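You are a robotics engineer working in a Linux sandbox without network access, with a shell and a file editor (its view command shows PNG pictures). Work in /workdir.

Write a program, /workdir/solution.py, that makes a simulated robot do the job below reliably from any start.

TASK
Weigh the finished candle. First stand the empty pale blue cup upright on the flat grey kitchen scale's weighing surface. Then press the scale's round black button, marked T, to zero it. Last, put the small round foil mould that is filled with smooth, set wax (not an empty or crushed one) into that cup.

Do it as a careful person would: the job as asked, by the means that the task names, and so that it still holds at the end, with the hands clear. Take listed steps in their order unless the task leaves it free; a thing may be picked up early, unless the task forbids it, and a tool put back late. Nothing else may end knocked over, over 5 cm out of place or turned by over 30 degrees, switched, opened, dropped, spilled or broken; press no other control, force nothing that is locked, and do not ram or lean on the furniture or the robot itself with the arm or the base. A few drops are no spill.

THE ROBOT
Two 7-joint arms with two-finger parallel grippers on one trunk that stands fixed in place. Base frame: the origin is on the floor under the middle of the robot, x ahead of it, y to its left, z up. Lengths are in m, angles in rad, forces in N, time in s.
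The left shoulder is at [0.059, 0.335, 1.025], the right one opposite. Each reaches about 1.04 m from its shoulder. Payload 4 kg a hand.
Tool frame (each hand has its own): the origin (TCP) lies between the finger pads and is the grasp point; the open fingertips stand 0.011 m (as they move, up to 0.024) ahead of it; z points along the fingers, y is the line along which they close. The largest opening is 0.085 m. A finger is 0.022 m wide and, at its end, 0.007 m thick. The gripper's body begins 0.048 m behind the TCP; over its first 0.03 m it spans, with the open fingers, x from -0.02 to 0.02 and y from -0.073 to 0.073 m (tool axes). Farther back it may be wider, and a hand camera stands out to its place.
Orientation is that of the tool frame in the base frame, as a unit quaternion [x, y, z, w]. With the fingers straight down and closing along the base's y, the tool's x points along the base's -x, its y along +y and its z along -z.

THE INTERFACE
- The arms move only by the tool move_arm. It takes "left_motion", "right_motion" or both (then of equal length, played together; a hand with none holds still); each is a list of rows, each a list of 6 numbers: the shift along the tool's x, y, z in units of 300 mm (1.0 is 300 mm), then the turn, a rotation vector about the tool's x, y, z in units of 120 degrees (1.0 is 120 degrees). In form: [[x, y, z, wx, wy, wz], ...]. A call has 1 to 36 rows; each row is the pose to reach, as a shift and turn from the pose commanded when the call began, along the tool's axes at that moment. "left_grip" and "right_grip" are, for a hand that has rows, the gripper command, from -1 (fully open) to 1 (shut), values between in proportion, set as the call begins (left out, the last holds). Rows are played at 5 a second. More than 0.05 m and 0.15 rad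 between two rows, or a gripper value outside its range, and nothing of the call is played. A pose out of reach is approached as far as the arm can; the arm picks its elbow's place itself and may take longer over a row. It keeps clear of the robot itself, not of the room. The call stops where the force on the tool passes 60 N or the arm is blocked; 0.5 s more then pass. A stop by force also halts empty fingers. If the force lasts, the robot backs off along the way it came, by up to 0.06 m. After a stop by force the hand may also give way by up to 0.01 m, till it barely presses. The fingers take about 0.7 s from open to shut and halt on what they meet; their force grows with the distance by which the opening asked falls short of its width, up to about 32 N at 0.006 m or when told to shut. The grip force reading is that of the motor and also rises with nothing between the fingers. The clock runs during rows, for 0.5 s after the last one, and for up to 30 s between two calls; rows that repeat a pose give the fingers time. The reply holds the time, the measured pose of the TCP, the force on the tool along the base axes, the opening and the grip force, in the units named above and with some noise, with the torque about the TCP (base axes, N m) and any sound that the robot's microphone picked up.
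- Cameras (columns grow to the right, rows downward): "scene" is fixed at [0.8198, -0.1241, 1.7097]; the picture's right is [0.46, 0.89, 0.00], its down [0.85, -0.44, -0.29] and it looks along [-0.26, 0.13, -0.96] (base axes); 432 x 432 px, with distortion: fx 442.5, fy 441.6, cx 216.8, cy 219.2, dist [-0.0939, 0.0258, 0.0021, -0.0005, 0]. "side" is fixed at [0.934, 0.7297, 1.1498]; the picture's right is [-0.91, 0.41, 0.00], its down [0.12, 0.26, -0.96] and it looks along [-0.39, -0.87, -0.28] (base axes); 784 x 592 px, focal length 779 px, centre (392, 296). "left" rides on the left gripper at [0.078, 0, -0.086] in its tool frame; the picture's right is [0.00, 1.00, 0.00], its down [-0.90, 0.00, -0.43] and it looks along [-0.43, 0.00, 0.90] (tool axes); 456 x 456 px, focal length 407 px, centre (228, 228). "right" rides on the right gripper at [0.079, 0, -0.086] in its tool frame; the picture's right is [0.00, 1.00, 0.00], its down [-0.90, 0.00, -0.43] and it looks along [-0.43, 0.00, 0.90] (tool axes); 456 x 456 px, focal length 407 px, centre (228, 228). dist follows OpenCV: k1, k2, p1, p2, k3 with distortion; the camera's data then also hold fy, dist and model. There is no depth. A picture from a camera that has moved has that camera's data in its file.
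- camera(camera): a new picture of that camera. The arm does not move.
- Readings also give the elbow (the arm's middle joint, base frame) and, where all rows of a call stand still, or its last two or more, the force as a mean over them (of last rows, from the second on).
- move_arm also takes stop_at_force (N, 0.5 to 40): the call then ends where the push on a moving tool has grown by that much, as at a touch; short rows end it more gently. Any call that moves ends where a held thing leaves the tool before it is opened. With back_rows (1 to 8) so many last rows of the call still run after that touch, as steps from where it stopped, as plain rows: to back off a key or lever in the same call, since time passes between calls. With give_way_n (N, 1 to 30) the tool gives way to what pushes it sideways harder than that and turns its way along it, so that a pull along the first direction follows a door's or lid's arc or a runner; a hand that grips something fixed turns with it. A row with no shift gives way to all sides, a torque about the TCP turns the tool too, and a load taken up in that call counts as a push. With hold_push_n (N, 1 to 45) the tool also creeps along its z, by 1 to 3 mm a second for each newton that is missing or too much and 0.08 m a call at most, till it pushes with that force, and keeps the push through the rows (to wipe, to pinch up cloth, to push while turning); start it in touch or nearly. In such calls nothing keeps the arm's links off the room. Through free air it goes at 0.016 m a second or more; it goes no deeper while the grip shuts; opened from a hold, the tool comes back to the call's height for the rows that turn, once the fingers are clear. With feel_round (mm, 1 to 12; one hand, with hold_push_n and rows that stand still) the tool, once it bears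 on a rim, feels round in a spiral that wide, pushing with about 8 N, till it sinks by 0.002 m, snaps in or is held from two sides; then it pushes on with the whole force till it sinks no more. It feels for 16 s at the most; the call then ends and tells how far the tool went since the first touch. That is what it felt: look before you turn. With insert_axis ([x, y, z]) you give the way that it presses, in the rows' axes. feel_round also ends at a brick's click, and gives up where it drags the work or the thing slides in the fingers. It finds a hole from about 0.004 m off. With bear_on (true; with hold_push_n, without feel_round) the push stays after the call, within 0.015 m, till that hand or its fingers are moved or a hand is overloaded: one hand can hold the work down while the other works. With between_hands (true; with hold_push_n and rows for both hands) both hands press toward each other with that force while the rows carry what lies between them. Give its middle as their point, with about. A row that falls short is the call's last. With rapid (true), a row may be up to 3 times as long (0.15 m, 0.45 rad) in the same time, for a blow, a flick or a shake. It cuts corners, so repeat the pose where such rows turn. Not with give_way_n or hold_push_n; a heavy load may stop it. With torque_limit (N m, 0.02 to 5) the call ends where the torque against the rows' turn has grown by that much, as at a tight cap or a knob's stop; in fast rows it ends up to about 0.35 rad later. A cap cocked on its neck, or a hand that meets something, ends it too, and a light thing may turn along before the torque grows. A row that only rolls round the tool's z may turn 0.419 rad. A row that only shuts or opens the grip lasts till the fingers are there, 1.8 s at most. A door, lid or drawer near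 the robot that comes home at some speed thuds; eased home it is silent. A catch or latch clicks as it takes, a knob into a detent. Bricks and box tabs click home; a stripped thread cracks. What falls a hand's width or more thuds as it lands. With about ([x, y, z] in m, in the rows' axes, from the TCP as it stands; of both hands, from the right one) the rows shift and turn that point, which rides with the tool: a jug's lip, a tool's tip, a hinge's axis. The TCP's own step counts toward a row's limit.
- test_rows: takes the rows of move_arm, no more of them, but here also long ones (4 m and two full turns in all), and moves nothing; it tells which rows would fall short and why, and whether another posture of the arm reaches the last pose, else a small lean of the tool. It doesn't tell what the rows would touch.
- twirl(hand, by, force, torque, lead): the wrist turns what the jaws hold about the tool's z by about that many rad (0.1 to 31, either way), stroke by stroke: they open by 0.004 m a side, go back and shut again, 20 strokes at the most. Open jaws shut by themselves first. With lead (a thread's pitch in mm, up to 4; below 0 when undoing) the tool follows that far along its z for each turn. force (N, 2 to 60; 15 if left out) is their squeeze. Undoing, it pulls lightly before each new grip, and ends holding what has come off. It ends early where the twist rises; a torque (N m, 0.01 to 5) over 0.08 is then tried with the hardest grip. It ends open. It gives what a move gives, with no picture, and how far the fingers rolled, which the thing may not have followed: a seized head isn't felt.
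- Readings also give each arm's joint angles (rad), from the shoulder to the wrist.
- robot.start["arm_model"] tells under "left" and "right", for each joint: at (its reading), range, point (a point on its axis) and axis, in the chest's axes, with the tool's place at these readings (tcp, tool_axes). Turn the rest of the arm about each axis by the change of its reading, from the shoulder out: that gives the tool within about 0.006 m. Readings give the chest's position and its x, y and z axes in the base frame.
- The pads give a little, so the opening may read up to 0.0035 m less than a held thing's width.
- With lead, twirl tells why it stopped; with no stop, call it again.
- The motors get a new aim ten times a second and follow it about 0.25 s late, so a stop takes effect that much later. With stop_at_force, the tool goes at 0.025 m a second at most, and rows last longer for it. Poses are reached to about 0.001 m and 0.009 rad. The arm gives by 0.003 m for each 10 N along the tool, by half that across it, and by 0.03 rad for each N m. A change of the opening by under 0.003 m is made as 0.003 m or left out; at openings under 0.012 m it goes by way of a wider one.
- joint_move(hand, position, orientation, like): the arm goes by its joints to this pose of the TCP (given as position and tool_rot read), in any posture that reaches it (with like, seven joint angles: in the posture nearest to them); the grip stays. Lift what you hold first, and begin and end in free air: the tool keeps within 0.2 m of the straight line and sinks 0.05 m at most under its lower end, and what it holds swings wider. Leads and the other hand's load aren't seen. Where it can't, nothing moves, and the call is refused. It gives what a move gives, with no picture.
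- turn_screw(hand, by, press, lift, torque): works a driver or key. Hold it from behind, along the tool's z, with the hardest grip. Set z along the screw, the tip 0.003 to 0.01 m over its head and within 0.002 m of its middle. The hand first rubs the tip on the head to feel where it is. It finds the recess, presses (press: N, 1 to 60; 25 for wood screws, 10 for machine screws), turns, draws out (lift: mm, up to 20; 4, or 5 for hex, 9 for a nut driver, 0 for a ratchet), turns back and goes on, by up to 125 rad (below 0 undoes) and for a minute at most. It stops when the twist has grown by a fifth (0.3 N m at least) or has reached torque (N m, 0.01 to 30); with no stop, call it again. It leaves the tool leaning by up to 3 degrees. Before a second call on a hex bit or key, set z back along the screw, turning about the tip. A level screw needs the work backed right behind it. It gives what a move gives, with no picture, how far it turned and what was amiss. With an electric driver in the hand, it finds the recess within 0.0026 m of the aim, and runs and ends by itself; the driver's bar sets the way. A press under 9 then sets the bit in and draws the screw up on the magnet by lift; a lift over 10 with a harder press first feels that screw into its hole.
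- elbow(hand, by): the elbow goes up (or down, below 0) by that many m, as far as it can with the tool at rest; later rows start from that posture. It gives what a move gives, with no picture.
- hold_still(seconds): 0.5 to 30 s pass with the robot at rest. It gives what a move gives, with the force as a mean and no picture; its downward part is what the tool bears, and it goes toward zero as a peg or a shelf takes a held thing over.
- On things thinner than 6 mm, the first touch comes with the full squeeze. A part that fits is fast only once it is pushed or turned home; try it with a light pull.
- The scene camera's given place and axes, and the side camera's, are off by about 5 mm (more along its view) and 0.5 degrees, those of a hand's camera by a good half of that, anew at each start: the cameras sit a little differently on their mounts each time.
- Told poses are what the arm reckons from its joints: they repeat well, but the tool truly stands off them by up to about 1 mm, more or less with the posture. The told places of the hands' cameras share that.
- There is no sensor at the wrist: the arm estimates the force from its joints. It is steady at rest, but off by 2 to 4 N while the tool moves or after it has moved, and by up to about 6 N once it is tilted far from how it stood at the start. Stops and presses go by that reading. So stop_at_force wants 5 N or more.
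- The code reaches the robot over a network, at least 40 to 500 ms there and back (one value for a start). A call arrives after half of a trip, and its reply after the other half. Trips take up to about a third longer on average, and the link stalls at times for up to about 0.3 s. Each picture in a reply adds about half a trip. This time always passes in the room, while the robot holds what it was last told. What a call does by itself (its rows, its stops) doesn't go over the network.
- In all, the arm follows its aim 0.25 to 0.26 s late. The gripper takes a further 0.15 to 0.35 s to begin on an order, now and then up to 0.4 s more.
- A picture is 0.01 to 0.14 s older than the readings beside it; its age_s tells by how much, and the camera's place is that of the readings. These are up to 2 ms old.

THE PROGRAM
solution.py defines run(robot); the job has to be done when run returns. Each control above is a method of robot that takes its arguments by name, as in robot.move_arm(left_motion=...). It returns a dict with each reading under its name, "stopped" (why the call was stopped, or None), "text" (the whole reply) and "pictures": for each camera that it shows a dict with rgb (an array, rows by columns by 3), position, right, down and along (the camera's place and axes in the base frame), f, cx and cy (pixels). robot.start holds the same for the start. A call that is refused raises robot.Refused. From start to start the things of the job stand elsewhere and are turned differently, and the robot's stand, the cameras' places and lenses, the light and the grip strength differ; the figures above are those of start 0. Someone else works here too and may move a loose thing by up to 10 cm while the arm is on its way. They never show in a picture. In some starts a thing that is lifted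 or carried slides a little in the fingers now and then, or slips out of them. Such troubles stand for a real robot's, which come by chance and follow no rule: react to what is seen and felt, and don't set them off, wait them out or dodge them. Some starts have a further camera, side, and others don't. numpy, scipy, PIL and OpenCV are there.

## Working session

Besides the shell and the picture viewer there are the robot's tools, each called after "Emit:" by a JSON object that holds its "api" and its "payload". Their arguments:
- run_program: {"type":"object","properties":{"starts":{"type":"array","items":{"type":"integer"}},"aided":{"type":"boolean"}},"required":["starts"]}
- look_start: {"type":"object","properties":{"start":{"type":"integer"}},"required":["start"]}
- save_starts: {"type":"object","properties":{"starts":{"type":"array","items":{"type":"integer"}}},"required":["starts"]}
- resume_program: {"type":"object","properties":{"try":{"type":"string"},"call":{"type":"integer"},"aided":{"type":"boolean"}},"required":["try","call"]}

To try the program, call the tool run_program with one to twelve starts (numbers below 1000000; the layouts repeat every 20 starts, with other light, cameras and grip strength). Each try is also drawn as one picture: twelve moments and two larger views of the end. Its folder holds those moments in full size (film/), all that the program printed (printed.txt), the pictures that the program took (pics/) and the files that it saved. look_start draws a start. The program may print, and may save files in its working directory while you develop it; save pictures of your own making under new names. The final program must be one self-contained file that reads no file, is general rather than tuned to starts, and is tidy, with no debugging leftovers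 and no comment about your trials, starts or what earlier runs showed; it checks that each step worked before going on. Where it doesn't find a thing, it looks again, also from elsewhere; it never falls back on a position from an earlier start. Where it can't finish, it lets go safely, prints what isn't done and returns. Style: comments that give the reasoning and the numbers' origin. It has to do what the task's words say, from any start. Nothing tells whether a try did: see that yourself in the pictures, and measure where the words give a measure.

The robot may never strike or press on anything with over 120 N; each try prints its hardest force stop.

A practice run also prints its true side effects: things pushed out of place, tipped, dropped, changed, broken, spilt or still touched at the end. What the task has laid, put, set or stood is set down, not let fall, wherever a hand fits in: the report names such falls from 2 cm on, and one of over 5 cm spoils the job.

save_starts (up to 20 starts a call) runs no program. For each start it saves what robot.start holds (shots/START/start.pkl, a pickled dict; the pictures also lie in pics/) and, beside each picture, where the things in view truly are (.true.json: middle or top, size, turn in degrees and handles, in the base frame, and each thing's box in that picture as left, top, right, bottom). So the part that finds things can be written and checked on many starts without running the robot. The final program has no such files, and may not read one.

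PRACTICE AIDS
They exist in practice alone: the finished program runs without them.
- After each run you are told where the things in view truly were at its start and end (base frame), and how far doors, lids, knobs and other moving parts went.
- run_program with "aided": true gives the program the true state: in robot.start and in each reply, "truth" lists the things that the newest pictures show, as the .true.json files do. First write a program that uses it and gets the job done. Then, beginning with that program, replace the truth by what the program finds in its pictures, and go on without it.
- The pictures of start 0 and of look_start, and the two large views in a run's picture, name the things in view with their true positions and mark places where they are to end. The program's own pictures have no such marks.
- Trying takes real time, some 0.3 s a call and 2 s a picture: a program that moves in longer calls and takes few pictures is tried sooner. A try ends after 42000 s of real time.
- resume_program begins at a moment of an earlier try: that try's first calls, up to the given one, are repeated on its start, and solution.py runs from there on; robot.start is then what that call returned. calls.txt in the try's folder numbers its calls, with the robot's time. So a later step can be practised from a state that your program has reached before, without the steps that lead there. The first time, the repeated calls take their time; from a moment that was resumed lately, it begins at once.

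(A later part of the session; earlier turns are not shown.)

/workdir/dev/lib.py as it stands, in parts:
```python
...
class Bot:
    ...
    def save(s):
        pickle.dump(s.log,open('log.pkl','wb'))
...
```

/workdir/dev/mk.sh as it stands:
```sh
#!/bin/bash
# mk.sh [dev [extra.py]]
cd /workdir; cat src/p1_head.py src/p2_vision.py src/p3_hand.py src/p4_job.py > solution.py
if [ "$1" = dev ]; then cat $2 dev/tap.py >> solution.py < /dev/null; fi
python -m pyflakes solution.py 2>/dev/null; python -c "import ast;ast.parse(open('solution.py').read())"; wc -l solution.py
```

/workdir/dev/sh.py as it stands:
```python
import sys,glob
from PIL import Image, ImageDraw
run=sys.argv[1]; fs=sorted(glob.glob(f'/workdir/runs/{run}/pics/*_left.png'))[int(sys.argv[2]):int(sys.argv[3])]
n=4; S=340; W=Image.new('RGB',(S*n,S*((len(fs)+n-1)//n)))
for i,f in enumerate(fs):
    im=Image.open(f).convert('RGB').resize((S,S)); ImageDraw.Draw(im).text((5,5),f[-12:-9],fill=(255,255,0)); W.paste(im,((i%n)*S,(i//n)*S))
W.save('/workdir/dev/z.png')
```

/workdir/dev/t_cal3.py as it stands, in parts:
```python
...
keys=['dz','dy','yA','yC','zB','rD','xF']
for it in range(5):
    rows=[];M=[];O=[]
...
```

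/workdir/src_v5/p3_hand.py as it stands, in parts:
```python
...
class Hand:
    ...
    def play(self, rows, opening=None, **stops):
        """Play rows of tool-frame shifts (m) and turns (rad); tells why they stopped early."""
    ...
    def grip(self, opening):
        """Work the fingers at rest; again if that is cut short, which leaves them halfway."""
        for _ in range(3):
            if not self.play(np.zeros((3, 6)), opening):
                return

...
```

```bash
cd /workdir && grep -B3 -A9 -m1 'stand_cup/pick/grip' runs/053_start115/trace.txt | cut -c1-230; echo; for d in runs/0{3,4,5}*; do [ -f $d/trace.txt ] && echo "$(grep -c 'stand_cup/pick/grip' $d/trace.txt)"; done | sort | uniq -c
```

```text
 14 t40.9 stand_cup/pick/go l n7 p[0.7512, 0.2097, 0.8149] F[-0.9, 1.4, 0.3] w0.0851 0.2   
 15 stand_cup/pick/look camera {'camera': 'left'} ('weighing', [0.746, 0.211, 0.794], 0) ('wax-fill', [0.804, 0.09, 0.771], 0)
       see_cup [0.7471 0.2114 0.8229]
 16 t43.5 stand_cup/pick/grip l n3 p[0.751, 0.2097, 0.815] F[-0.1, 1.0, -0.2] w0.0747 14.1 ask 0.0730 stopped in row 3 (left hand): the held thing left the tool; the commanded pose is now the measured one 
 17 t45.1 stand_cup/pick/grip l n3 p[0.7503, 0.2098, 0.8149] F[0.0, 2.1, -0.1] w0.0821 2.3 ask 0.0730 stopped in row 3 (left hand): the held thing left the tool; the commanded pose is now the measured one 
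 18 t46.2 stand_cup/pick/grip l n3 p[0.7503, 0.2098, 0.8154] F[-0.6, 1.8, 0.7] w0.0741 6.7 ask 0.0730  
 19 t48.4 stand_cup/carry/go l n8 p[0.7503, 0.2096, 0.8489] F[0.2, 0.7, -0.9] w0.0741 6.1   
 20 t53.2 stand_cup/carry/go l n21 p[0.7204, -0.1031, 0.8492] F[1.3, 1.3, -1.0] w0.0741 6.0   
 21 stand_cup/look camera {'camera': 'left'} ('weighing', [0.718, -0.102, 0.828], 1) ('wax-fill', [0.804, 0.09, 0.771], 0)
       scale_is_at True
 22 t55.8 stand_cup l n9 p[0.7201, -0.1033, 0.8334] F[1.3, 0.5, 1.4] w0.0741 6.4   
 23 t57.3 stand_cup/grip l n3 p[0.7198, -0.1032, 0.8315] F[0.7, 1.7, -1.0] w0.0851 0.0 ask 0.0850  
 24 t59.7 stand_cup/back_off/go l n9 p[0.696, -0.087, 0.8955] F[-0.1, 1.4, -0.8] w0.0851 0.2   

     37 1
     12 2
      5 3
```

```bash
cd /workdir && python - <<'EOF'
p='src/p3_hand.py'; s=open(p).read()
a="""        for _ in range(3):
            if not self.play(np.zeros((3, 6)), opening):"""
assert a in s; s=s.replace(a,a.replace('range(3)','range(5)'))
open(p,'w').write(s)
EOF
dev/mk.sh; cp solution.py dev/clean_e.py; grep -n "truth\|pickle\|open(" solution.py | head
```

```text
1099 solution.py
```

Emit:
{"api": "run_program", "payload": {"starts": [4000,4001,4002,4003,4004,4005,4006,4007,4008,4009]}}

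```text
start 4000: the program ran to its end; ended at 134 s after 66 calls; force stops 0; side effects: none; picture: runs/054_start4000/film.png
truly, at the start (base frame, m): weighing cup middle [0.806, 0.054, 0.794], turned -39.0 degrees; kitchen scale pan top [0.768, -0.1, 0.782], turned -90.0 degrees; kitchen scale tare button middle [0.664, -0.155, 0.783], slid to -0.0 (shut 0.0, open 0.002); wax-filled foil mould middle [0.728, 0.193, 0.771], turned -158.0 degrees; sponge middle [0.65, -0.33, 0.78]; kitchen scale middle [0.75, -0.1, 0.773], turned -90.0 degrees
truly, at the end (base frame, m): weighing cup middle [0.769, -0.098, 0.812], turned -50.0 degrees; kitchen scale pan top [0.768, -0.1, 0.782], turned -90.0 degrees; kitchen scale tare button middle [0.664, -0.155, 0.783], slid to -0.0 (shut 0.0, open 0.002); wax-filled foil mould middle [0.773, -0.1, 0.793], turned 171.0 degrees; steel spoon middle [0.579, 0.577, 0.769], turned -89.0 degrees
truly, parts that move: kitchen scale tare button slides from 0 (shut) to 2 (open) mm: -0 at the start, -0 to 2 on the way, -0 at the end; upper organiser drawer slides from 0 (shut) to 85 (open) mm: 0 at the start, 0 to 0 on the way, 0 at the end; lower organiser drawer slides from 0 (shut) to 85 (open) mm: 0 at the start, 0 to 0 on the way, 0 at the end
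Done.

start 4001: the program ran to its end; ended at 134 s after 62 calls; force stops 0; side effects: none; picture: runs/054_start4001/film.png
truly, at the start (base frame, m): weighing cup middle [0.681, 0.292, 0.794], turned 6.0 degrees; kitchen scale pan top [0.718, -0.05, 0.782], turned -90.0 degrees; kitchen scale tare button middle [0.614, -0.105, 0.783], slid to -0.0 (shut 0.0, open 0.002); wax-filled foil mould middle [0.568, 0.192, 0.771], turned 153.0 degrees; foil mould middle [0.614, 0.395, 0.767], turned 58.0 degrees; foil mould middle [0.691, 0.405, 0.767], turned -81.0 degrees; foil mould middle [0.689, 0.447, 0.767], turned -119.0 degrees; foil mould middle [0.727, 0.464, 0.767], turned 138.0 degrees; foil mould middle [0.672, 0.555, 0.767], turned -69.0 degrees; foil mould middle [0.716, 0.541, 0.767], turned 56.0 degrees; foil mould middle [0.748, 0.5, 0.767], turned 19.0 degrees; foil mould middle [0.649, 0.601, 0.767], turned 129.0 degrees; steel spoon middle [0.529, 0.627, 0.769], turned -89.0 degrees; foil mould middle [0.704, 0.581, 0.767], turned -87.0 degrees; tabbed wick middle [0.8, 0.43, 0.765], turned 155.0 degrees; tabbed wick middle [0.807, 0.439, 0.765], turned 41.0 degrees
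truly, at the end (base frame, m): weighing cup middle [0.72, -0.05, 0.812], turned -20.0 degrees; kitchen scale pan top [0.718, -0.05, 0.782], turned -90.0 degrees; kitchen scale tare button middle [0.614, -0.105, 0.783], slid to -0.0 (shut 0.0, open 0.002); wax-filled foil mould middle [0.723, -0.051, 0.793], turned 144.0 degrees; steel spoon middle [0.529, 0.627, 0.769], turned -89.0 degrees; foil mould middle [0.614, 0.395, 0.767], turned 58.0 degrees; cooling tray middle [0.62, -0.52, 0.772], turned -94.0 degrees; sponge middle [0.6, -0.28, 0.78]
truly, parts that move: kitchen scale tare button slides from 0 (shut) to 2 (open) mm: -0 at the start, -0 to 2 on the way, -0 at the end; upper organiser drawer slides from 0 (shut) to 85 (open) mm: 0 at the start, 0 to 0 on the way, 0 at the end
Done.

start 4002: the program ran to its end; ended at 156 s after 84 calls; force stops 0; side effects: none; picture: runs/054_start4002/film.png
truly, at the start (base frame, m): weighing cup middle [0.783, 0.236, 0.794], turned 92.0 degrees; kitchen scale pan top [0.718, -0.05, 0.782], turned -90.0 degrees; kitchen scale tare button middle [0.614, -0.105, 0.783], slid to -0.0 (shut 0.0, open 0.002); wax-filled foil mould middle [0.543, 0.053, 0.771], turned 123.0 degrees; sponge middle [0.6, -0.28, 0.78]; kitchen scale middle [0.7, -0.05, 0.773], turned -90.0 degrees; foil mould middle [0.614, 0.395, 0.767], turned 58.0 degrees
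truly, at the end (base frame, m): weighing cup middle [0.72, -0.052, 0.812], turned 71.0 degrees; kitchen scale pan top [0.718, -0.05, 0.782], turned -90.0 degrees; kitchen scale tare button middle [0.614, -0.105, 0.783], slid to -0.0 (shut 0.0, open 0.002); wax-filled foil mould middle [0.73, -0.054, 0.793], turned 121.0 degrees; steel spoon middle [0.528, 0.628, 0.769], turned -89.0 degrees; foil mould middle [0.614, 0.395, 0.767], turned 58.0 degrees; cooling tray middle [0.62, -0.52, 0.772], turned -94.0 degrees; sponge middle [0.6, -0.28, 0.78]
truly, parts that move: kitchen scale tare button slides from 0 (shut) to 2 (open) mm: -0 at the start, -0 to 2 on the way, -0 at the end; upper organiser drawer slides from 0 (shut) to 85 (open) mm: 0 at the start, 0 to 0 on the way, 0 at the end; lower organiser drawer slides from 0 (shut) to 85 (open) mm: 0 at the start, 0 to 0 on the way, 0 at the end
Looking again: the cup has been moved.
Done.

start 4003: the program ran to its end; ended at 148 s after 85 calls; force stops 0; side effects: none; picture: runs/054_start4003/film.png
truly, at the start (base frame, m): weighing cup middle [0.657, 0.268, 0.794], turned -157.0 degrees; kitchen scale pan top [0.718, -0.05, 0.782], turned -90.0 degrees; kitchen scale tare button middle [0.614, -0.105, 0.783], slid to -0.0 (shut 0.0, open 0.002); wax-filled foil mould middle [0.664, 0.111, 0.771], turned -145.0 degrees; foil mould middle [0.614, 0.395, 0.767], turned 58.0 degrees; sponge middle [0.6, -0.28, 0.78]; kitchen scale middle [0.7, -0.05, 0.773], turned -90.0 degrees; foil mould middle [0.691, 0.405, 0.767], turned -81.0 degrees; foil mould middle [0.689, 0.447, 0.767], turned -119.0 degrees; foil mould middle [0.727, 0.464, 0.767], turned 138.0 degrees
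truly, at the end (base frame, m): weighing cup middle [0.717, -0.051, 0.812], turned 173.0 degrees; kitchen scale pan top [0.718, -0.05, 0.782], turned -90.0 degrees; kitchen scale tare button middle [0.614, -0.105, 0.783], slid to -0.0 (shut 0.0, open 0.002); wax-filled foil mould middle [0.72, -0.054, 0.793], turned -165.0 degrees; steel spoon middle [0.529, 0.627, 0.769], turned -89.0 degrees; foil mould middle [0.614, 0.395, 0.767], turned 58.0 degrees; cooling tray middle [0.62, -0.52, 0.772], turned -94.0 degrees; sponge middle [0.6, -0.28, 0.78]
truly, parts that move: kitchen scale tare button slides from 0 (shut) to 2 (open) mm: -0 at the start, -0 to 2 on the way, -0 at the end; upper organiser drawer slides from 0 (shut) to 85 (open) mm: 0 at the start, 0 to 0 on the way, 0 at the end; lower organiser drawer slides from 0 (shut) to 85 (open) mm: 0 at the start, 0 to 0 on the way, 0 at the end
Looking again: the wax-filled mould has been moved.
Looking again: the move was stopped: stopped in row 8 (left hand): the held thing left the tool; the commanded pose is now the measured one.
Done.

start 4004: the program ran to its end; ended at 192 s after 86 calls; force stops 0; side effects: none; picture: runs/054_start4004/film.png
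truly, at the start (base frame, m): weighing cup middle [0.627, 0.127, 0.794], turned 1.0 degrees; kitchen scale pan top [0.768, -0.1, 0.782], turned -90.0 degrees; kitchen scale tare button middle [0.664, -0.155, 0.783], slid to -0.0 (shut 0.0, open 0.002); wax-filled foil mould middle [0.717, 0.182, 0.771], turned 155.0 degrees; sponge middle [0.65, -0.33, 0.78]; kitchen scale middle [0.75, -0.1, 0.773], turned -90.0 degrees; foil mould middle [0.664, 0.345, 0.767], turned 58.0 degrees
truly, at the end (base frame, m): weighing cup middle [0.769, -0.102, 0.812], turned -12.0 degrees; kitchen scale pan top [0.768, -0.1, 0.782], turned -90.0 degrees; kitchen scale tare button middle [0.664, -0.155, 0.783], slid to -0.0 (shut 0.0, open 0.002); wax-filled foil mould middle [0.772, -0.103, 0.793], turned 142.0 degrees; steel spoon middle [0.579, 0.577, 0.769], turned -89.0 degrees
truly, parts that move: kitchen scale tare button slides from 0 (shut) to 2 (open) mm: -0 at the start, -0 to 2 on the way, -0 at the end; upper organiser drawer slides from 0 (shut) to 85 (open) mm: 0 at the start, 0 to 0 on the way, 0 at the end; lower organiser drawer slides from 0 (shut) to 85 (open) mm: 0 at the start, 0 to 0 on the way, 0 at the end
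Looking again: the cup has been moved.
Looking again: the move was stopped: stopped in row 14 (left hand): the held thing left the tool; the commanded pose is now the measured one.
Done.

start 4005: the program ran to its end; ended at 141 s after 71 calls; force stops 0; side effects: none; picture: runs/054_start4005/film.png
truly, at the start (base frame, m): weighing cup middle [0.642, 0.162, 0.794], turned 14.0 degrees; kitchen scale pan top [0.718, -0.05, 0.782], turned -90.0 degrees; kitchen scale tare button middle [0.614, -0.105, 0.783], slid to -0.0 (shut 0.0, open 0.002); wax-filled foil mould middle [0.586, 0.302, 0.771], turned 178.0 degrees; foil mould middle [0.614, 0.395, 0.767], turned 58.0 degrees; sponge middle [0.6, -0.28, 0.78]; kitchen scale middle [0.7, -0.05, 0.773], turned -90.0 degrees; foil mould middle [0.691, 0.405, 0.767], turned -81.0 degrees; foil mould middle [0.689, 0.447, 0.767], turned -119.0 degrees; foil mould middle [0.727, 0.464, 0.767], turned 138.0 degrees
truly, at the end (base frame, m): weighing cup middle [0.72, -0.051, 0.812], turned 0.0 degrees; kitchen scale pan top [0.718, -0.05, 0.782], turned -90.0 degrees; kitchen scale tare button middle [0.614, -0.105, 0.783], slid to -0.0 (shut 0.0, open 0.002); wax-filled foil mould middle [0.722, -0.052, 0.793], turned 159.0 degrees; steel spoon middle [0.528, 0.628, 0.769], turned -89.0 degrees; foil mould middle [0.614, 0.395, 0.767], turned 58.0 degrees; sponge middle [0.6, -0.28, 0.78]
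truly, parts that move: kitchen scale tare button slides from 0 (shut) to 2 (open) mm: -0 at the start, -0 to 2 on the way, -0 at the end; upper organiser drawer slides from 0 (shut) to 85 (open) mm: 0 at the start, 0 to 0 on the way, 0 at the end; lower organiser drawer slides from 0 (shut) to 85 (open) mm: 0 at the start, 0 to 0 on the way, 0 at the end
Looking again: the wax-filled mould has been moved.
Done.

start 4006: the program ran to its end; ended at 132 s after 68 calls; force stops 0; side effects: none; picture: runs/054_start4006/film.png
truly, at the start (base frame, m): weighing cup middle [0.63, 0.187, 0.794], turned 110.0 degrees; kitchen scale pan top [0.718, -0.05, 0.782], turned -90.0 degrees; kitchen scale tare button middle [0.614, -0.105, 0.783], slid to -0.0 (shut 0.0, open 0.002); wax-filled foil mould middle [0.783, 0.141, 0.771], turned -97.0 degrees; sponge middle [0.6, -0.28, 0.78]; foil mould middle [0.614, 0.395, 0.767], turned 58.0 degrees; kitchen scale middle [0.7, -0.05, 0.773], turned -90.0 degrees; foil mould middle [0.691, 0.405, 0.767], turned -81.0 degrees; foil mould middle [0.689, 0.447, 0.767], turned -119.0 degrees; plastic wax scraper middle [0.685, -0.361, 0.771], turned 80.0 degrees; foil mould middle [0.727, 0.464, 0.767], turned 138.0 degrees; foil mould middle [0.672, 0.555, 0.767], turned -69.0 degrees; wax pellet tub middle [0.81, -0.34, 0.802], turned -90.0 degrees; foil mould middle [0.748, 0.5, 0.767], turned 19.0 degrees; foil mould middle [0.716, 0.541, 0.767], turned 56.0 degrees; tabbed wick middle [0.8, 0.43, 0.765], turned 155.0 degrees
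truly, at the end (base frame, m): weighing cup middle [0.719, -0.053, 0.812], turned 103.0 degrees; kitchen scale pan top [0.718, -0.05, 0.782], turned -90.0 degrees; kitchen scale tare button middle [0.614, -0.105, 0.783], slid to -0.0 (shut 0.0, open 0.002); wax-filled foil mould middle [0.725, -0.055, 0.793], turned -111.0 degrees; steel spoon middle [0.529, 0.627, 0.769], turned -89.0 degrees; foil mould middle [0.614, 0.395, 0.767], turned 58.0 degrees; cooling tray middle [0.62, -0.52, 0.772], turned -94.0 degrees; sponge middle [0.6, -0.28, 0.78]
truly, parts that move: kitchen scale tare button slides from 0 (shut) to 2 (open) mm: -0 at the start, -0 to 2 on the way, -0 at the end; upper organiser drawer slides from 0 (shut) to 85 (open) mm: 0 at the start, 0 to 0 on the way, 0 at the end; lower organiser drawer slides from 0 (shut) to 85 (open) mm: 0 at the start, 0 to 0 on the way, 0 at the end
Looking again: the cup has been moved.
Done.

start 4007: the program ran to its end; ended at 119 s after 62 calls; force stops 0; side effects: none; picture: runs/054_start4007/film.png
truly, at the start (base frame, m): weighing cup middle [0.627, 0.244, 0.794], turned 3.0 degrees; kitchen scale pan top [0.768, -0.05, 0.782], turned -90.0 degrees; kitchen scale tare button middle [0.664, -0.105, 0.783], slid to -0.0 (shut 0.0, open 0.002); wax-filled foil mould middle [0.777, 0.24, 0.771], turned -157.0 degrees; foil mould middle [0.664, 0.395, 0.767], turned 58.0 degrees; foil mould middle [0.741, 0.405, 0.767], turned -81.0 degrees; sponge middle [0.65, -0.28, 0.78]; foil mould middle [0.739, 0.447, 0.767], turned -119.0 degrees; kitchen scale middle [0.75, -0.05, 0.773], turned -90.0 degrees
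truly, at the end (base frame, m): weighing cup middle [0.771, -0.05, 0.812], turned -15.0 degrees; kitchen scale pan top [0.768, -0.05, 0.782], turned -90.0 degrees; kitchen scale tare button middle [0.664, -0.105, 0.783], slid to -0.0 (shut 0.0, open 0.002); wax-filled foil mould middle [0.775, -0.051, 0.793], turned 174.0 degrees
truly, parts that move: kitchen scale tare button slides from 0 (shut) to 2 (open) mm: -0 at the start, -0 to 2 on the way, -0 at the end; upper organiser drawer slides from 0 (shut) to 85 (open) mm: 0 at the start, 0 to 0 on the way, 0 at the end; lower organiser drawer slides from 0 (shut) to 85 (open) mm: 0 at the start, 0 to 0 on the way, 0 at the end
Done.

start 4008: the program ran to its end; ended at 140 s after 65 calls; force stops 0; side effects: none; picture: runs/054_start4008/film.png
truly, at the start (base frame, m): weighing cup middle [0.803, 0.312, 0.794], turned 130.0 degrees; kitchen scale pan top [0.768, 0.0, 0.782], turned -90.0 degrees; kitchen scale tare button middle [0.664, -0.055, 0.783], slid to -0.0 (shut 0.0, open 0.002); wax-filled foil mould middle [0.589, 0.165, 0.771], turned 69.0 degrees; foil mould middle [0.664, 0.445, 0.767], turned 58.0 degrees; foil mould middle [0.741, 0.455, 0.767], turned -81.0 degrees; foil mould middle [0.739, 0.497, 0.767], turned -119.0 degrees; foil mould middle [0.777, 0.514, 0.767], turned 138.0 degrees; sponge middle [0.65, -0.23, 0.78]; foil mould middle [0.722, 0.605, 0.767], turned -69.0 degrees; steel spoon middle [0.579, 0.677, 0.769], turned -89.0 degrees; foil mould middle [0.699, 0.651, 0.767], turned 129.0 degrees; foil mould middle [0.766, 0.591, 0.767], turned 56.0 degrees; foil mould middle [0.798, 0.55, 0.767], turned 19.0 degrees; foil mould middle [0.754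, 0.631, 0.767], turned -87.0 degrees; tabbed wick middle [0.85, 0.48, 0.765], turned 155.0 degrees
truly, at the end (base frame, m): weighing cup middle [0.769, -0.001, 0.812], turned 107.0 degrees; kitchen scale pan top [0.768, 0.0, 0.782], turned -90.0 degrees; kitchen scale tare button middle [0.664, -0.055, 0.783], slid to -0.0 (shut 0.0, open 0.002); wax-filled foil mould middle [0.77, -0.003, 0.793], turned 53.0 degrees
truly, parts that move: kitchen scale tare button slides from 0 (shut) to 2 (open) mm: -0 at the start, -0 to 2 on the way, -0 at the end; upper organiser drawer slides from 0 (shut) to 85 (open) mm: 0 at the start, 0 to 0 on the way, 0 at the end; lower organiser drawer slides from 0 (shut) to 85 (open) mm: 0 at the start, 0 to 0 on the way, 0 at the end
Done.

start 4009: the program ran to its end; ended at 137 s after 64 calls; force stops 0; side effects: none; picture: runs/054_start4009/film.png
truly, at the start (base frame, m): weighing cup middle [0.584, 0.249, 0.794], turned 178.0 degrees; kitchen scale pan top [0.718, -0.1, 0.782], turned -90.0 degrees; kitchen scale tare button middle [0.614, -0.155, 0.783], slid to -0.0 (shut 0.0, open 0.002); wax-filled foil mould middle [0.702, 0.156, 0.771], turned -150.0 degrees; foil mould middle [0.614, 0.345, 0.767], turned 58.0 degrees
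truly, at the end (base frame, m): weighing cup middle [0.721, -0.101, 0.812], turned 154.0 degrees; kitchen scale pan top [0.718, -0.1, 0.782], turned -90.0 degrees; kitchen scale tare button middle [0.614, -0.155, 0.783], slid to -0.0 (shut 0.0, open 0.002); wax-filled foil mould middle [0.723, -0.102, 0.793], turned -168.0 degrees; steel spoon middle [0.529, 0.577, 0.769], turned -89.0 degrees; sponge middle [0.6, -0.33, 0.78]; hot plate knob middle [0.511, 0.705, 0.792], turned to 0.0 degrees (shut 0.0, open 240.0); foil mould middle [0.614, 0.345, 0.767], turned 58.0 degrees; cooling tray middle [0.62, -0.57, 0.772], turned -94.0 degrees
truly, parts that move: kitchen scale tare button slides from 0 (shut) to 2 (open) mm: -0 at the start, -0 to 2 on the way, -0 at the end; hot plate knob turns from 0 (shut) to 240 (open) degrees: 0 at the start, 0 to 0 on the way, 0 at the end; upper organiser drawer slides from 0 (shut) to 85 (open) mm: 0 at the start, 0 to 0 on the way, 0 at the end; lower organiser drawer slides from 0 (shut) to 85 (open) mm: 0 at the start, 0 to 0 on the way, 0 at the end
Done.
```

```bash
cd /workdir && cat > dev/ends.py <<'EOF'
import sys,glob
from PIL import Image, ImageDraw
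ds=sorted(glob.glob(f'/workdir/runs/{sys.argv[1]}_*')); n=5; S=300
W=Image.new('RGB',(S*n,S*((len(ds)+n-1)//n)))
for i,d in enumerate(ds):
    f=sorted(glob.glob(d+'/pics/*_left.png'))[-1]
    im=Image.open(f).convert('RGB').crop((78,78,378,378)); ImageDraw.Draw(im).text((5,5),d.split('start')[-1],fill=(255,255,0)); W.paste(im,((i%n)*S,(i//n)*S))
W.save('/workdir/dev/z.png')
EOF
python dev/ends.py 054; ls runs/054_start4000/pics | tail -4
```

```text
071_left.json
071_left.png
083_left.json
083_left.png
```

View /workdir/dev/z.png

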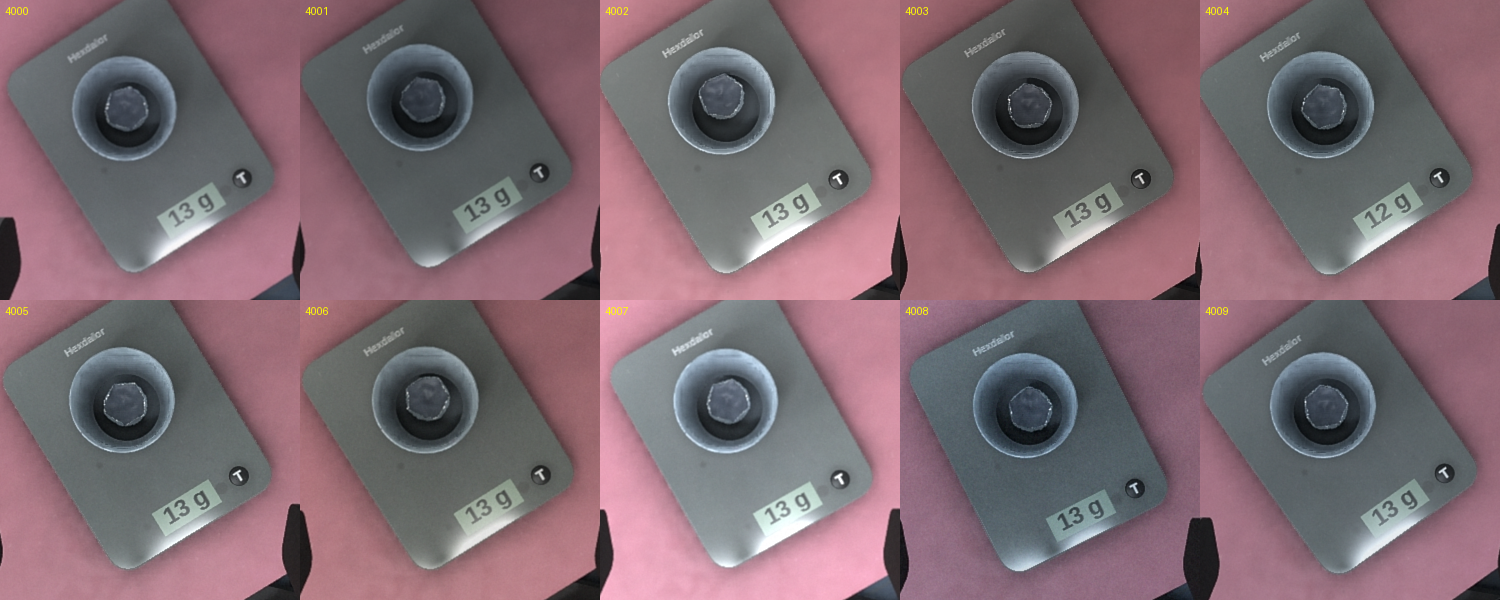

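```bash
cd /workdir && ls runs/054_start4004/pics/*_left.png | wc -l && python dev/sh.py 054_start4004 6 26
```

```text
25
```

View /workdir/dev/z.png

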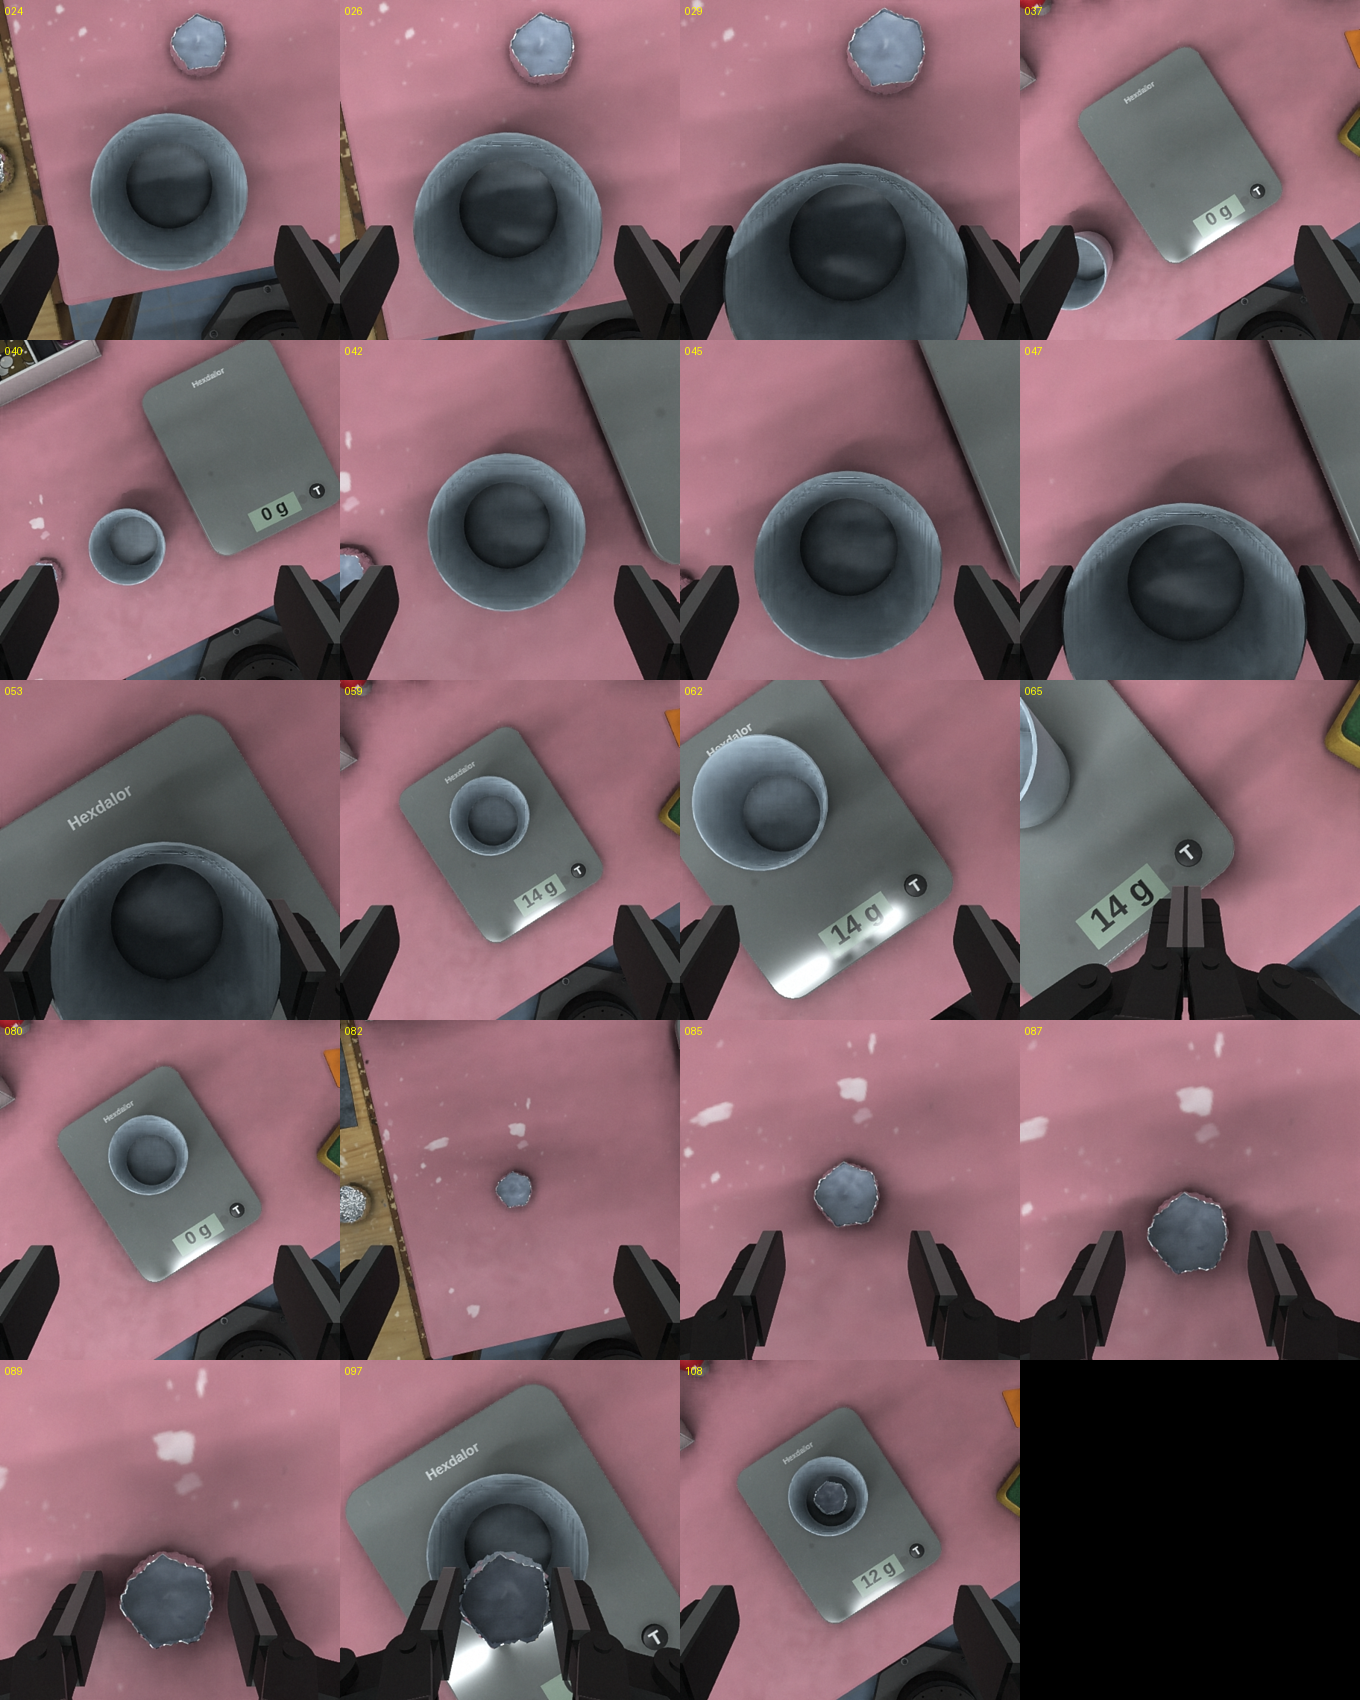

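Emit:
{"api": "run_program", "payload": {"starts": [4010,4011,4012,4013,4014,4015,4016,4017,4018,4019]}}

```text
start 4010: the program ran to its end; ended at 125 s after 71 calls; force stops 0; side effects: none; picture: runs/055_start4010/film.png
truly, at the start (base frame, m): weighing cup middle [0.749, 0.111, 0.794], turned 178.0 degrees; kitchen scale pan top [0.718, -0.1, 0.782], turned -90.0 degrees; kitchen scale tare button middle [0.614, -0.155, 0.783], slid to -0.0 (shut 0.0, open 0.002); wax-filled foil mould middle [0.53, 0.093, 0.771], turned 168.0 degrees; foil mould middle [0.614, 0.345, 0.767], turned 58.0 degrees; foil mould middle [0.691, 0.355, 0.767], turned -81.0 degrees; sponge middle [0.6, -0.33, 0.78]; foil mould middle [0.689, 0.397, 0.767], turned -119.0 degrees; foil mould middle [0.727, 0.414, 0.767], turned 138.0 degrees; kitchen scale middle [0.7, -0.1, 0.773], turned -90.0 degrees; foil mould middle [0.672, 0.505, 0.767], turned -69.0 degrees; foil mould middle [0.716, 0.491, 0.767], turned 56.0 degrees; tabbed wick middle [0.8, 0.38, 0.765], turned 155.0 degrees
truly, at the end (base frame, m): weighing cup middle [0.718, -0.1, 0.812], turned 164.0 degrees; kitchen scale pan top [0.718, -0.1, 0.782], turned -90.0 degrees; kitchen scale tare button middle [0.614, -0.155, 0.783], slid to -0.0 (shut 0.0, open 0.002); wax-filled foil mould middle [0.721, -0.103, 0.793], turned 159.0 degrees; steel spoon middle [0.529, 0.577, 0.769], turned -89.0 degrees; sponge middle [0.6, -0.33, 0.78]; foil mould middle [0.614, 0.345, 0.767], turned 58.0 degrees; cooling tray middle [0.62, -0.57, 0.772], turned -94.0 degrees
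truly, parts that move: kitchen scale tare button slides from 0 (shut) to 2 (open) mm: -0 at the start, -0 to 2 on the way, -0 at the end; upper organiser drawer slides from 0 (shut) to 85 (open) mm: 0 at the start, 0 to 0 on the way, 0 at the end; lower organiser drawer slides from 0 (shut) to 85 (open) mm: 0 at the start, 0 to 0 on the way, 0 at the end
Looking again: the cup has been moved.
Done.

start 4011: the program ran to its end; ended at 132 s after 63 calls; force stops 0; side effects: none; picture: runs/055_start4011/film.png
truly, at the start (base frame, m): weighing cup middle [0.711, 0.262, 0.794], turned -92.0 degrees; kitchen scale pan top [0.718, -0.05, 0.782], turned -90.0 degrees; kitchen scale tare button middle [0.614, -0.105, 0.783], slid to -0.0 (shut 0.0, open 0.002); wax-filled foil mould middle [0.712, 0.114, 0.771], turned 130.0 degrees; sponge middle [0.6, -0.28, 0.78]; foil mould middle [0.614, 0.395, 0.767], turned 58.0 degrees; foil mould middle [0.691, 0.405, 0.767], turned -81.0 degrees; kitchen scale middle [0.7, -0.05, 0.773], turned -90.0 degrees; foil mould middle [0.689, 0.447, 0.767], turned -119.0 degrees
truly, at the end (base frame, m): weighing cup middle [0.72, -0.051, 0.812], turned -115.0 degrees; kitchen scale pan top [0.718, -0.05, 0.782], turned -90.0 degrees; kitchen scale tare button middle [0.614, -0.105, 0.783], slid to -0.0 (shut 0.0, open 0.002); wax-filled foil mould middle [0.723, -0.051, 0.793], turned 126.0 degrees; foil mould middle [0.614, 0.395, 0.767], turned 58.0 degrees; cooling tray middle [0.62, -0.52, 0.772], turned -94.0 degrees; sponge middle [0.6, -0.28, 0.78]
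truly, parts that move: kitchen scale tare button slides from 0 (shut) to 2 (open) mm: -0 at the start, -0 to 2 on the way, -0 at the end; upper organiser drawer slides from 0 (shut) to 85 (open) mm: 0 at the start, 0 to 0 on the way, 0 at the end; lower organiser drawer slides from 0 (shut) to 85 (open) mm: 0 at the start, 0 to 0 on the way, 0 at the end
Done.

start 4012: the program ran to its end; ended at 121 s after 66 calls; force stops 0; side effects: none; picture: runs/055_start4012/film.png
truly, at the start (base frame, m): weighing cup middle [0.595, 0.244, 0.794], turned 63.0 degrees; kitchen scale pan top [0.768, -0.05, 0.782], turned -90.0 degrees; kitchen scale tare button middle [0.664, -0.105, 0.783], slid to -0.0 (shut 0.0, open 0.002); wax-filled foil mould middle [0.573, 0.006, 0.771], turned 173.0 degrees; sponge middle [0.65, -0.28, 0.78]
truly, at the end (base frame, m): weighing cup middle [0.768, -0.05, 0.812], turned 44.0 degrees; kitchen scale pan top [0.768, -0.05, 0.782], turned -90.0 degrees; kitchen scale tare button middle [0.664, -0.105, 0.783], slid to -0.0 (shut 0.0, open 0.002); wax-filled foil mould middle [0.771, -0.052, 0.793], turned -180.0 degrees
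truly, parts that move: kitchen scale tare button slides from 0 (shut) to 2 (open) mm: -0 at the start, -0 to 2 on the way, -0 at the end
Done.

start 4013: the program ran to its end; ended at 150 s after 66 calls; force stops 0; side effects: none; picture: runs/055_start4013/film.png
truly, at the start (base frame, m): weighing cup middle [0.691, 0.214, 0.794], turned -127.0 degrees; kitchen scale pan top [0.718, -0.05, 0.782], turned -90.0 degrees; kitchen scale tare button middle [0.614, -0.105, 0.783], slid to -0.0 (shut 0.0, open 0.002); wax-filled foil mould middle [0.542, 0.196, 0.771], turned 74.0 degrees; sponge middle [0.6, -0.28, 0.78]; kitchen scale middle [0.7, -0.05, 0.773], turned -90.0 degrees; foil mould middle [0.614, 0.395, 0.767], turned 58.0 degrees
truly, at the end (base frame, m): weighing cup middle [0.722, -0.05, 0.812], turned -145.0 degrees; kitchen scale pan top [0.718, -0.05, 0.782], turned -90.0 degrees; kitchen scale tare button middle [0.614, -0.105, 0.783], slid to -0.0 (shut 0.0, open 0.002); wax-filled foil mould middle [0.725, -0.051, 0.793], turned 61.0 degrees; steel spoon middle [0.529, 0.627, 0.769], turned -89.0 degrees; cooling tray middle [0.62, -0.52, 0.772], turned -94.0 degrees; foil mould middle [0.614, 0.395, 0.767], turned 58.0 degrees; sponge middle [0.6, -0.28, 0.78]
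truly, parts that move: kitchen scale tare button slides from 0 (shut) to 2 (open) mm: -0 at the start, -0 to 2 on the way, -0 at the end; upper organiser drawer slides from 0 (shut) to 85 (open) mm: 0 at the start, 0 to 0 on the way, 0 at the end; lower organiser drawer slides from 0 (shut) to 85 (open) mm: 0 at the start, 0 to 0 on the way, 0 at the end
Done.

start 4014: the program ran to its end; ended at 140 s after 69 calls; force stops 0; side effects: none; picture: runs/055_start4014/film.png
truly, at the start (base frame, m): weighing cup middle [0.82, 0.239, 0.794], turned 176.0 degrees; kitchen scale pan top [0.768, -0.05, 0.782], turned -90.0 degrees; kitchen scale tare button middle [0.664, -0.105, 0.783], slid to -0.0 (shut 0.0, open 0.002); wax-filled foil mould middle [0.601, 0.101, 0.771], turned -50.0 degrees; sponge middle [0.65, -0.28, 0.78]; foil mould middle [0.664, 0.395, 0.767], turned 58.0 degrees; kitchen scale middle [0.75, -0.05, 0.773], turned -90.0 degrees
truly, at the end (base frame, m): weighing cup middle [0.769, -0.049, 0.812], turned 149.0 degrees; kitchen scale pan top [0.768, -0.05, 0.782], turned -90.0 degrees; kitchen scale tare button middle [0.664, -0.105, 0.783], slid to -0.0 (shut 0.0, open 0.002); wax-filled foil mould middle [0.772, -0.051, 0.793], turned -55.0 degrees
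truly, parts that move: kitchen scale tare button slides from 0 (shut) to 2 (open) mm: -0 at the start, -0 to 2 on the way, -0 at the end; upper organiser drawer slides from 0 (shut) to 85 (open) mm: 0 at the start, 0 to 0 on the way, 0 at the end; lower organiser drawer slides from 0 (shut) to 85 (open) mm: 0 at the start, 0 to 0 on the way, 0 at the end
Looking again: the cup has been moved.
Done.

start 4015: the program ran to its end; ended at 155 s after 71 calls; force stops 0; side effects: none; picture: runs/055_start4015/film.png
truly, at the start (base frame, m): weighing cup middle [0.746, 0.211, 0.794], turned -119.0 degrees; kitchen scale pan top [0.718, -0.1, 0.782], turned -90.0 degrees; kitchen scale tare button middle [0.614, -0.155, 0.783], slid to -0.0 (shut 0.0, open 0.002); wax-filled foil mould middle [0.804, 0.09, 0.771], turned -39.0 degrees; sponge middle [0.6, -0.33, 0.78]; kitchen scale middle [0.7, -0.1, 0.773], turned -90.0 degrees; foil mould middle [0.614, 0.345, 0.767], turned 58.0 degrees
truly, at the end (base frame, m): weighing cup middle [0.719, -0.1, 0.812], turned -142.0 degrees; kitchen scale pan top [0.718, -0.1, 0.782], turned -90.0 degrees; kitchen scale tare button middle [0.614, -0.155, 0.783], slid to -0.0 (shut 0.0, open 0.002); wax-filled foil mould middle [0.722, -0.103, 0.793], turned -60.0 degrees; sponge middle [0.6, -0.33, 0.78]; foil mould middle [0.614, 0.345, 0.767], turned 58.0 degrees; cooling tray middle [0.62, -0.57, 0.772], turned -94.0 degrees
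truly, parts that move: kitchen scale tare button slides from 0 (shut) to 2 (open) mm: -0 at the start, -0 to 2 on the way, -0 at the end; upper organiser drawer slides from 0 (shut) to 85 (open) mm: 0 at the start, 0 to 0 on the way, 0 at the end; lower organiser drawer slides from 0 (shut) to 85 (open) mm: 0 at the start, 0 to 0 on the way, 0 at the end
Looking again: the wax-filled mould has been moved.
Done.

start 4016: the program ran to its end; ended at 155 s after 85 calls; force stops 0; side effects: none; picture: runs/055_start4016/film.png
truly, at the start (base frame, m): weighing cup middle [0.598, 0.232, 0.794], turned -51.0 degrees; kitchen scale pan top [0.768, -0.05, 0.782], turned -90.0 degrees; kitchen scale tare button middle [0.664, -0.105, 0.783], slid to -0.0 (shut 0.0, open 0.002); wax-filled foil mould middle [0.761, 0.286, 0.771], turned -129.0 degrees; foil mould middle [0.664, 0.395, 0.767], turned 58.0 degrees; sponge middle [0.65, -0.28, 0.78]; kitchen scale middle [0.75, -0.05, 0.773], turned -90.0 degrees
truly, at the end (base frame, m): weighing cup middle [0.768, -0.051, 0.812], turned -72.0 degrees; kitchen scale pan top [0.768, -0.05, 0.782], turned -90.0 degrees; kitchen scale tare button middle [0.664, -0.105, 0.783], slid to -0.0 (shut 0.0, open 0.002); wax-filled foil mould middle [0.771, -0.052, 0.793], turned -150.0 degrees
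truly, parts that move: kitchen scale tare button slides from 0 (shut) to 2 (open) mm: -0 at the start, -0 to 2 on the way, -0 at the end; upper organiser drawer slides from 0 (shut) to 85 (open) mm: 0 at the start, 0 to 0 on the way, 0 at the end; lower organiser drawer slides from 0 (shut) to 85 (open) mm: 0 at the start, 0 to 0 on the way, 0 at the end
Looking again: the wax-filled mould has been moved.
Looking again: the move was stopped: stopped in row 8 (left hand): the held thing left the tool; the commanded pose is now the measured one.
Done.

start 4017: the program ran to its end; ended at 136 s after 69 calls; force stops 0; side effects: none; picture: runs/055_start4017/film.png
truly, at the start (base frame, m): weighing cup middle [0.557, 0.33, 0.794], turned -148.0 degrees; kitchen scale pan top [0.718, 0.0, 0.782], turned -90.0 degrees; kitchen scale tare button middle [0.614, -0.055, 0.783], slid to -0.0 (shut 0.0, open 0.002); wax-filled foil mould middle [0.652, 0.281, 0.771], turned 146.0 degrees; foil mould middle [0.614, 0.445, 0.767], turned 58.0 degrees
truly, at the end (base frame, m): weighing cup middle [0.719, 0.0, 0.812], turned -178.0 degrees; kitchen scale pan top [0.718, 0.0, 0.782], turned -90.0 degrees; kitchen scale tare button middle [0.614, -0.055, 0.783], slid to -0.0 (shut 0.0, open 0.002); wax-filled foil mould middle [0.722, -0.002, 0.793], turned 128.0 degrees; foil mould middle [0.614, 0.445, 0.767], turned 58.0 degrees; cooling tray middle [0.62, -0.47, 0.772], turned -94.0 degrees
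truly, parts that move: kitchen scale tare button slides from 0 (shut) to 2 (open) mm: -0 at the start, -0 to 2 on the way, -0 at the end; upper organiser drawer slides from 0 (shut) to 85 (open) mm: 0 at the start, 0 to 0 on the way, 0 at the end; lower organiser drawer slides from 0 (shut) to 85 (open) mm: 0 at the start, 0 to 0 on the way, 0 at the end
Looking again: the cup has been moved.
Done.

start 4018: the program ran to its end; ended at 117 s after 63 calls; force stops 0; side effects: none; picture: runs/055_start4018/film.png
truly, at the start (base frame, m): weighing cup middle [0.798, 0.06, 0.794], turned -106.0 degrees; kitchen scale pan top [0.718, -0.1, 0.782], turned -90.0 degrees; kitchen scale tare button middle [0.614, -0.155, 0.783], slid to -0.0 (shut 0.0, open 0.002); wax-filled foil mould middle [0.656, 0.195, 0.771], turned -109.0 degrees; sponge middle [0.6, -0.33, 0.78]; kitchen scale middle [0.7, -0.1, 0.773], turned -90.0 degrees; foil mould middle [0.614, 0.345, 0.767], turned 58.0 degrees
truly, at the end (base frame, m): weighing cup middle [0.716, -0.101, 0.812], turned -114.0 degrees; kitchen scale pan top [0.718, -0.1, 0.782], turned -90.0 degrees; kitchen scale tare button middle [0.614, -0.155, 0.783], slid to -0.0 (shut 0.0, open 0.002); wax-filled foil mould middle [0.719, -0.104, 0.793], turned -135.0 degrees; steel spoon middle [0.529, 0.577, 0.769], turned -89.0 degrees; sponge middle [0.6, -0.33, 0.78]; hot plate knob middle [0.511, 0.705, 0.792], turned to 0.0 degrees (shut 0.0, open 240.0); foil mould middle [0.614, 0.345, 0.767], turned 58.0 degrees; cooling tray middle [0.62, -0.57, 0.772], turned -94.0 degrees
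truly, parts that move: kitchen scale tare button slides from 0 (shut) to 2 (open) mm: -0 at the start, -0 to 2 on the way, -0 at the end; hot plate knob turns from 0 (shut) to 240 (open) degrees: 0 at the start, 0 to 0 on the way, 0 at the end; upper organiser drawer slides from 0 (shut) to 85 (open) mm: 0 at the start, 0 to 0 on the way, 0 at the end; lower organiser drawer slides from 0 (shut) to 85 (open) mm: 0 at the start, 0 to 0 on the way, 0 at the end
Done.

start 4019: the program ran to its end; ended at 126 s after 62 calls; force stops 0; side effects: none; picture: runs/055_start4019/film.png
truly, at the start (base frame, m): weighing cup middle [0.703, 0.215, 0.794], turned 124.0 degrees; kitchen scale pan top [0.768, -0.05, 0.782], turned -90.0 degrees; kitchen scale tare button middle [0.664, -0.105, 0.783], slid to -0.0 (shut 0.0, open 0.002); wax-filled foil mould middle [0.658, 0.307, 0.771], turned -172.0 degrees; sponge middle [0.65, -0.28, 0.78]; foil mould middle [0.664, 0.395, 0.767], turned 58.0 degrees; kitchen scale middle [0.75, -0.05, 0.773], turned -90.0 degrees
truly, at the end (base frame, m): weighing cup middle [0.767, -0.052, 0.812], turned 106.0 degrees; kitchen scale pan top [0.768, -0.05, 0.782], turned -90.0 degrees; kitchen scale tare button middle [0.664, -0.105, 0.783], slid to -0.0 (shut 0.0, open 0.002); wax-filled foil mould middle [0.77, -0.054, 0.793], turned 158.0 degrees
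truly, parts that move: kitchen scale tare button slides from 0 (shut) to 2 (open) mm: -0 at the start, -0 to 2 on the way, -0 at the end; upper organiser drawer slides from 0 (shut) to 85 (open) mm: 0 at the start, 0 to 0 on the way, 0 at the end; lower organiser drawer slides from 0 (shut) to 85 (open) mm: 0 at the start, 0 to 0 on the way, 0 at the end
Done.
```

```bash
cd /workdir && python dev/ends.py 055
```

```text
(no output)
```

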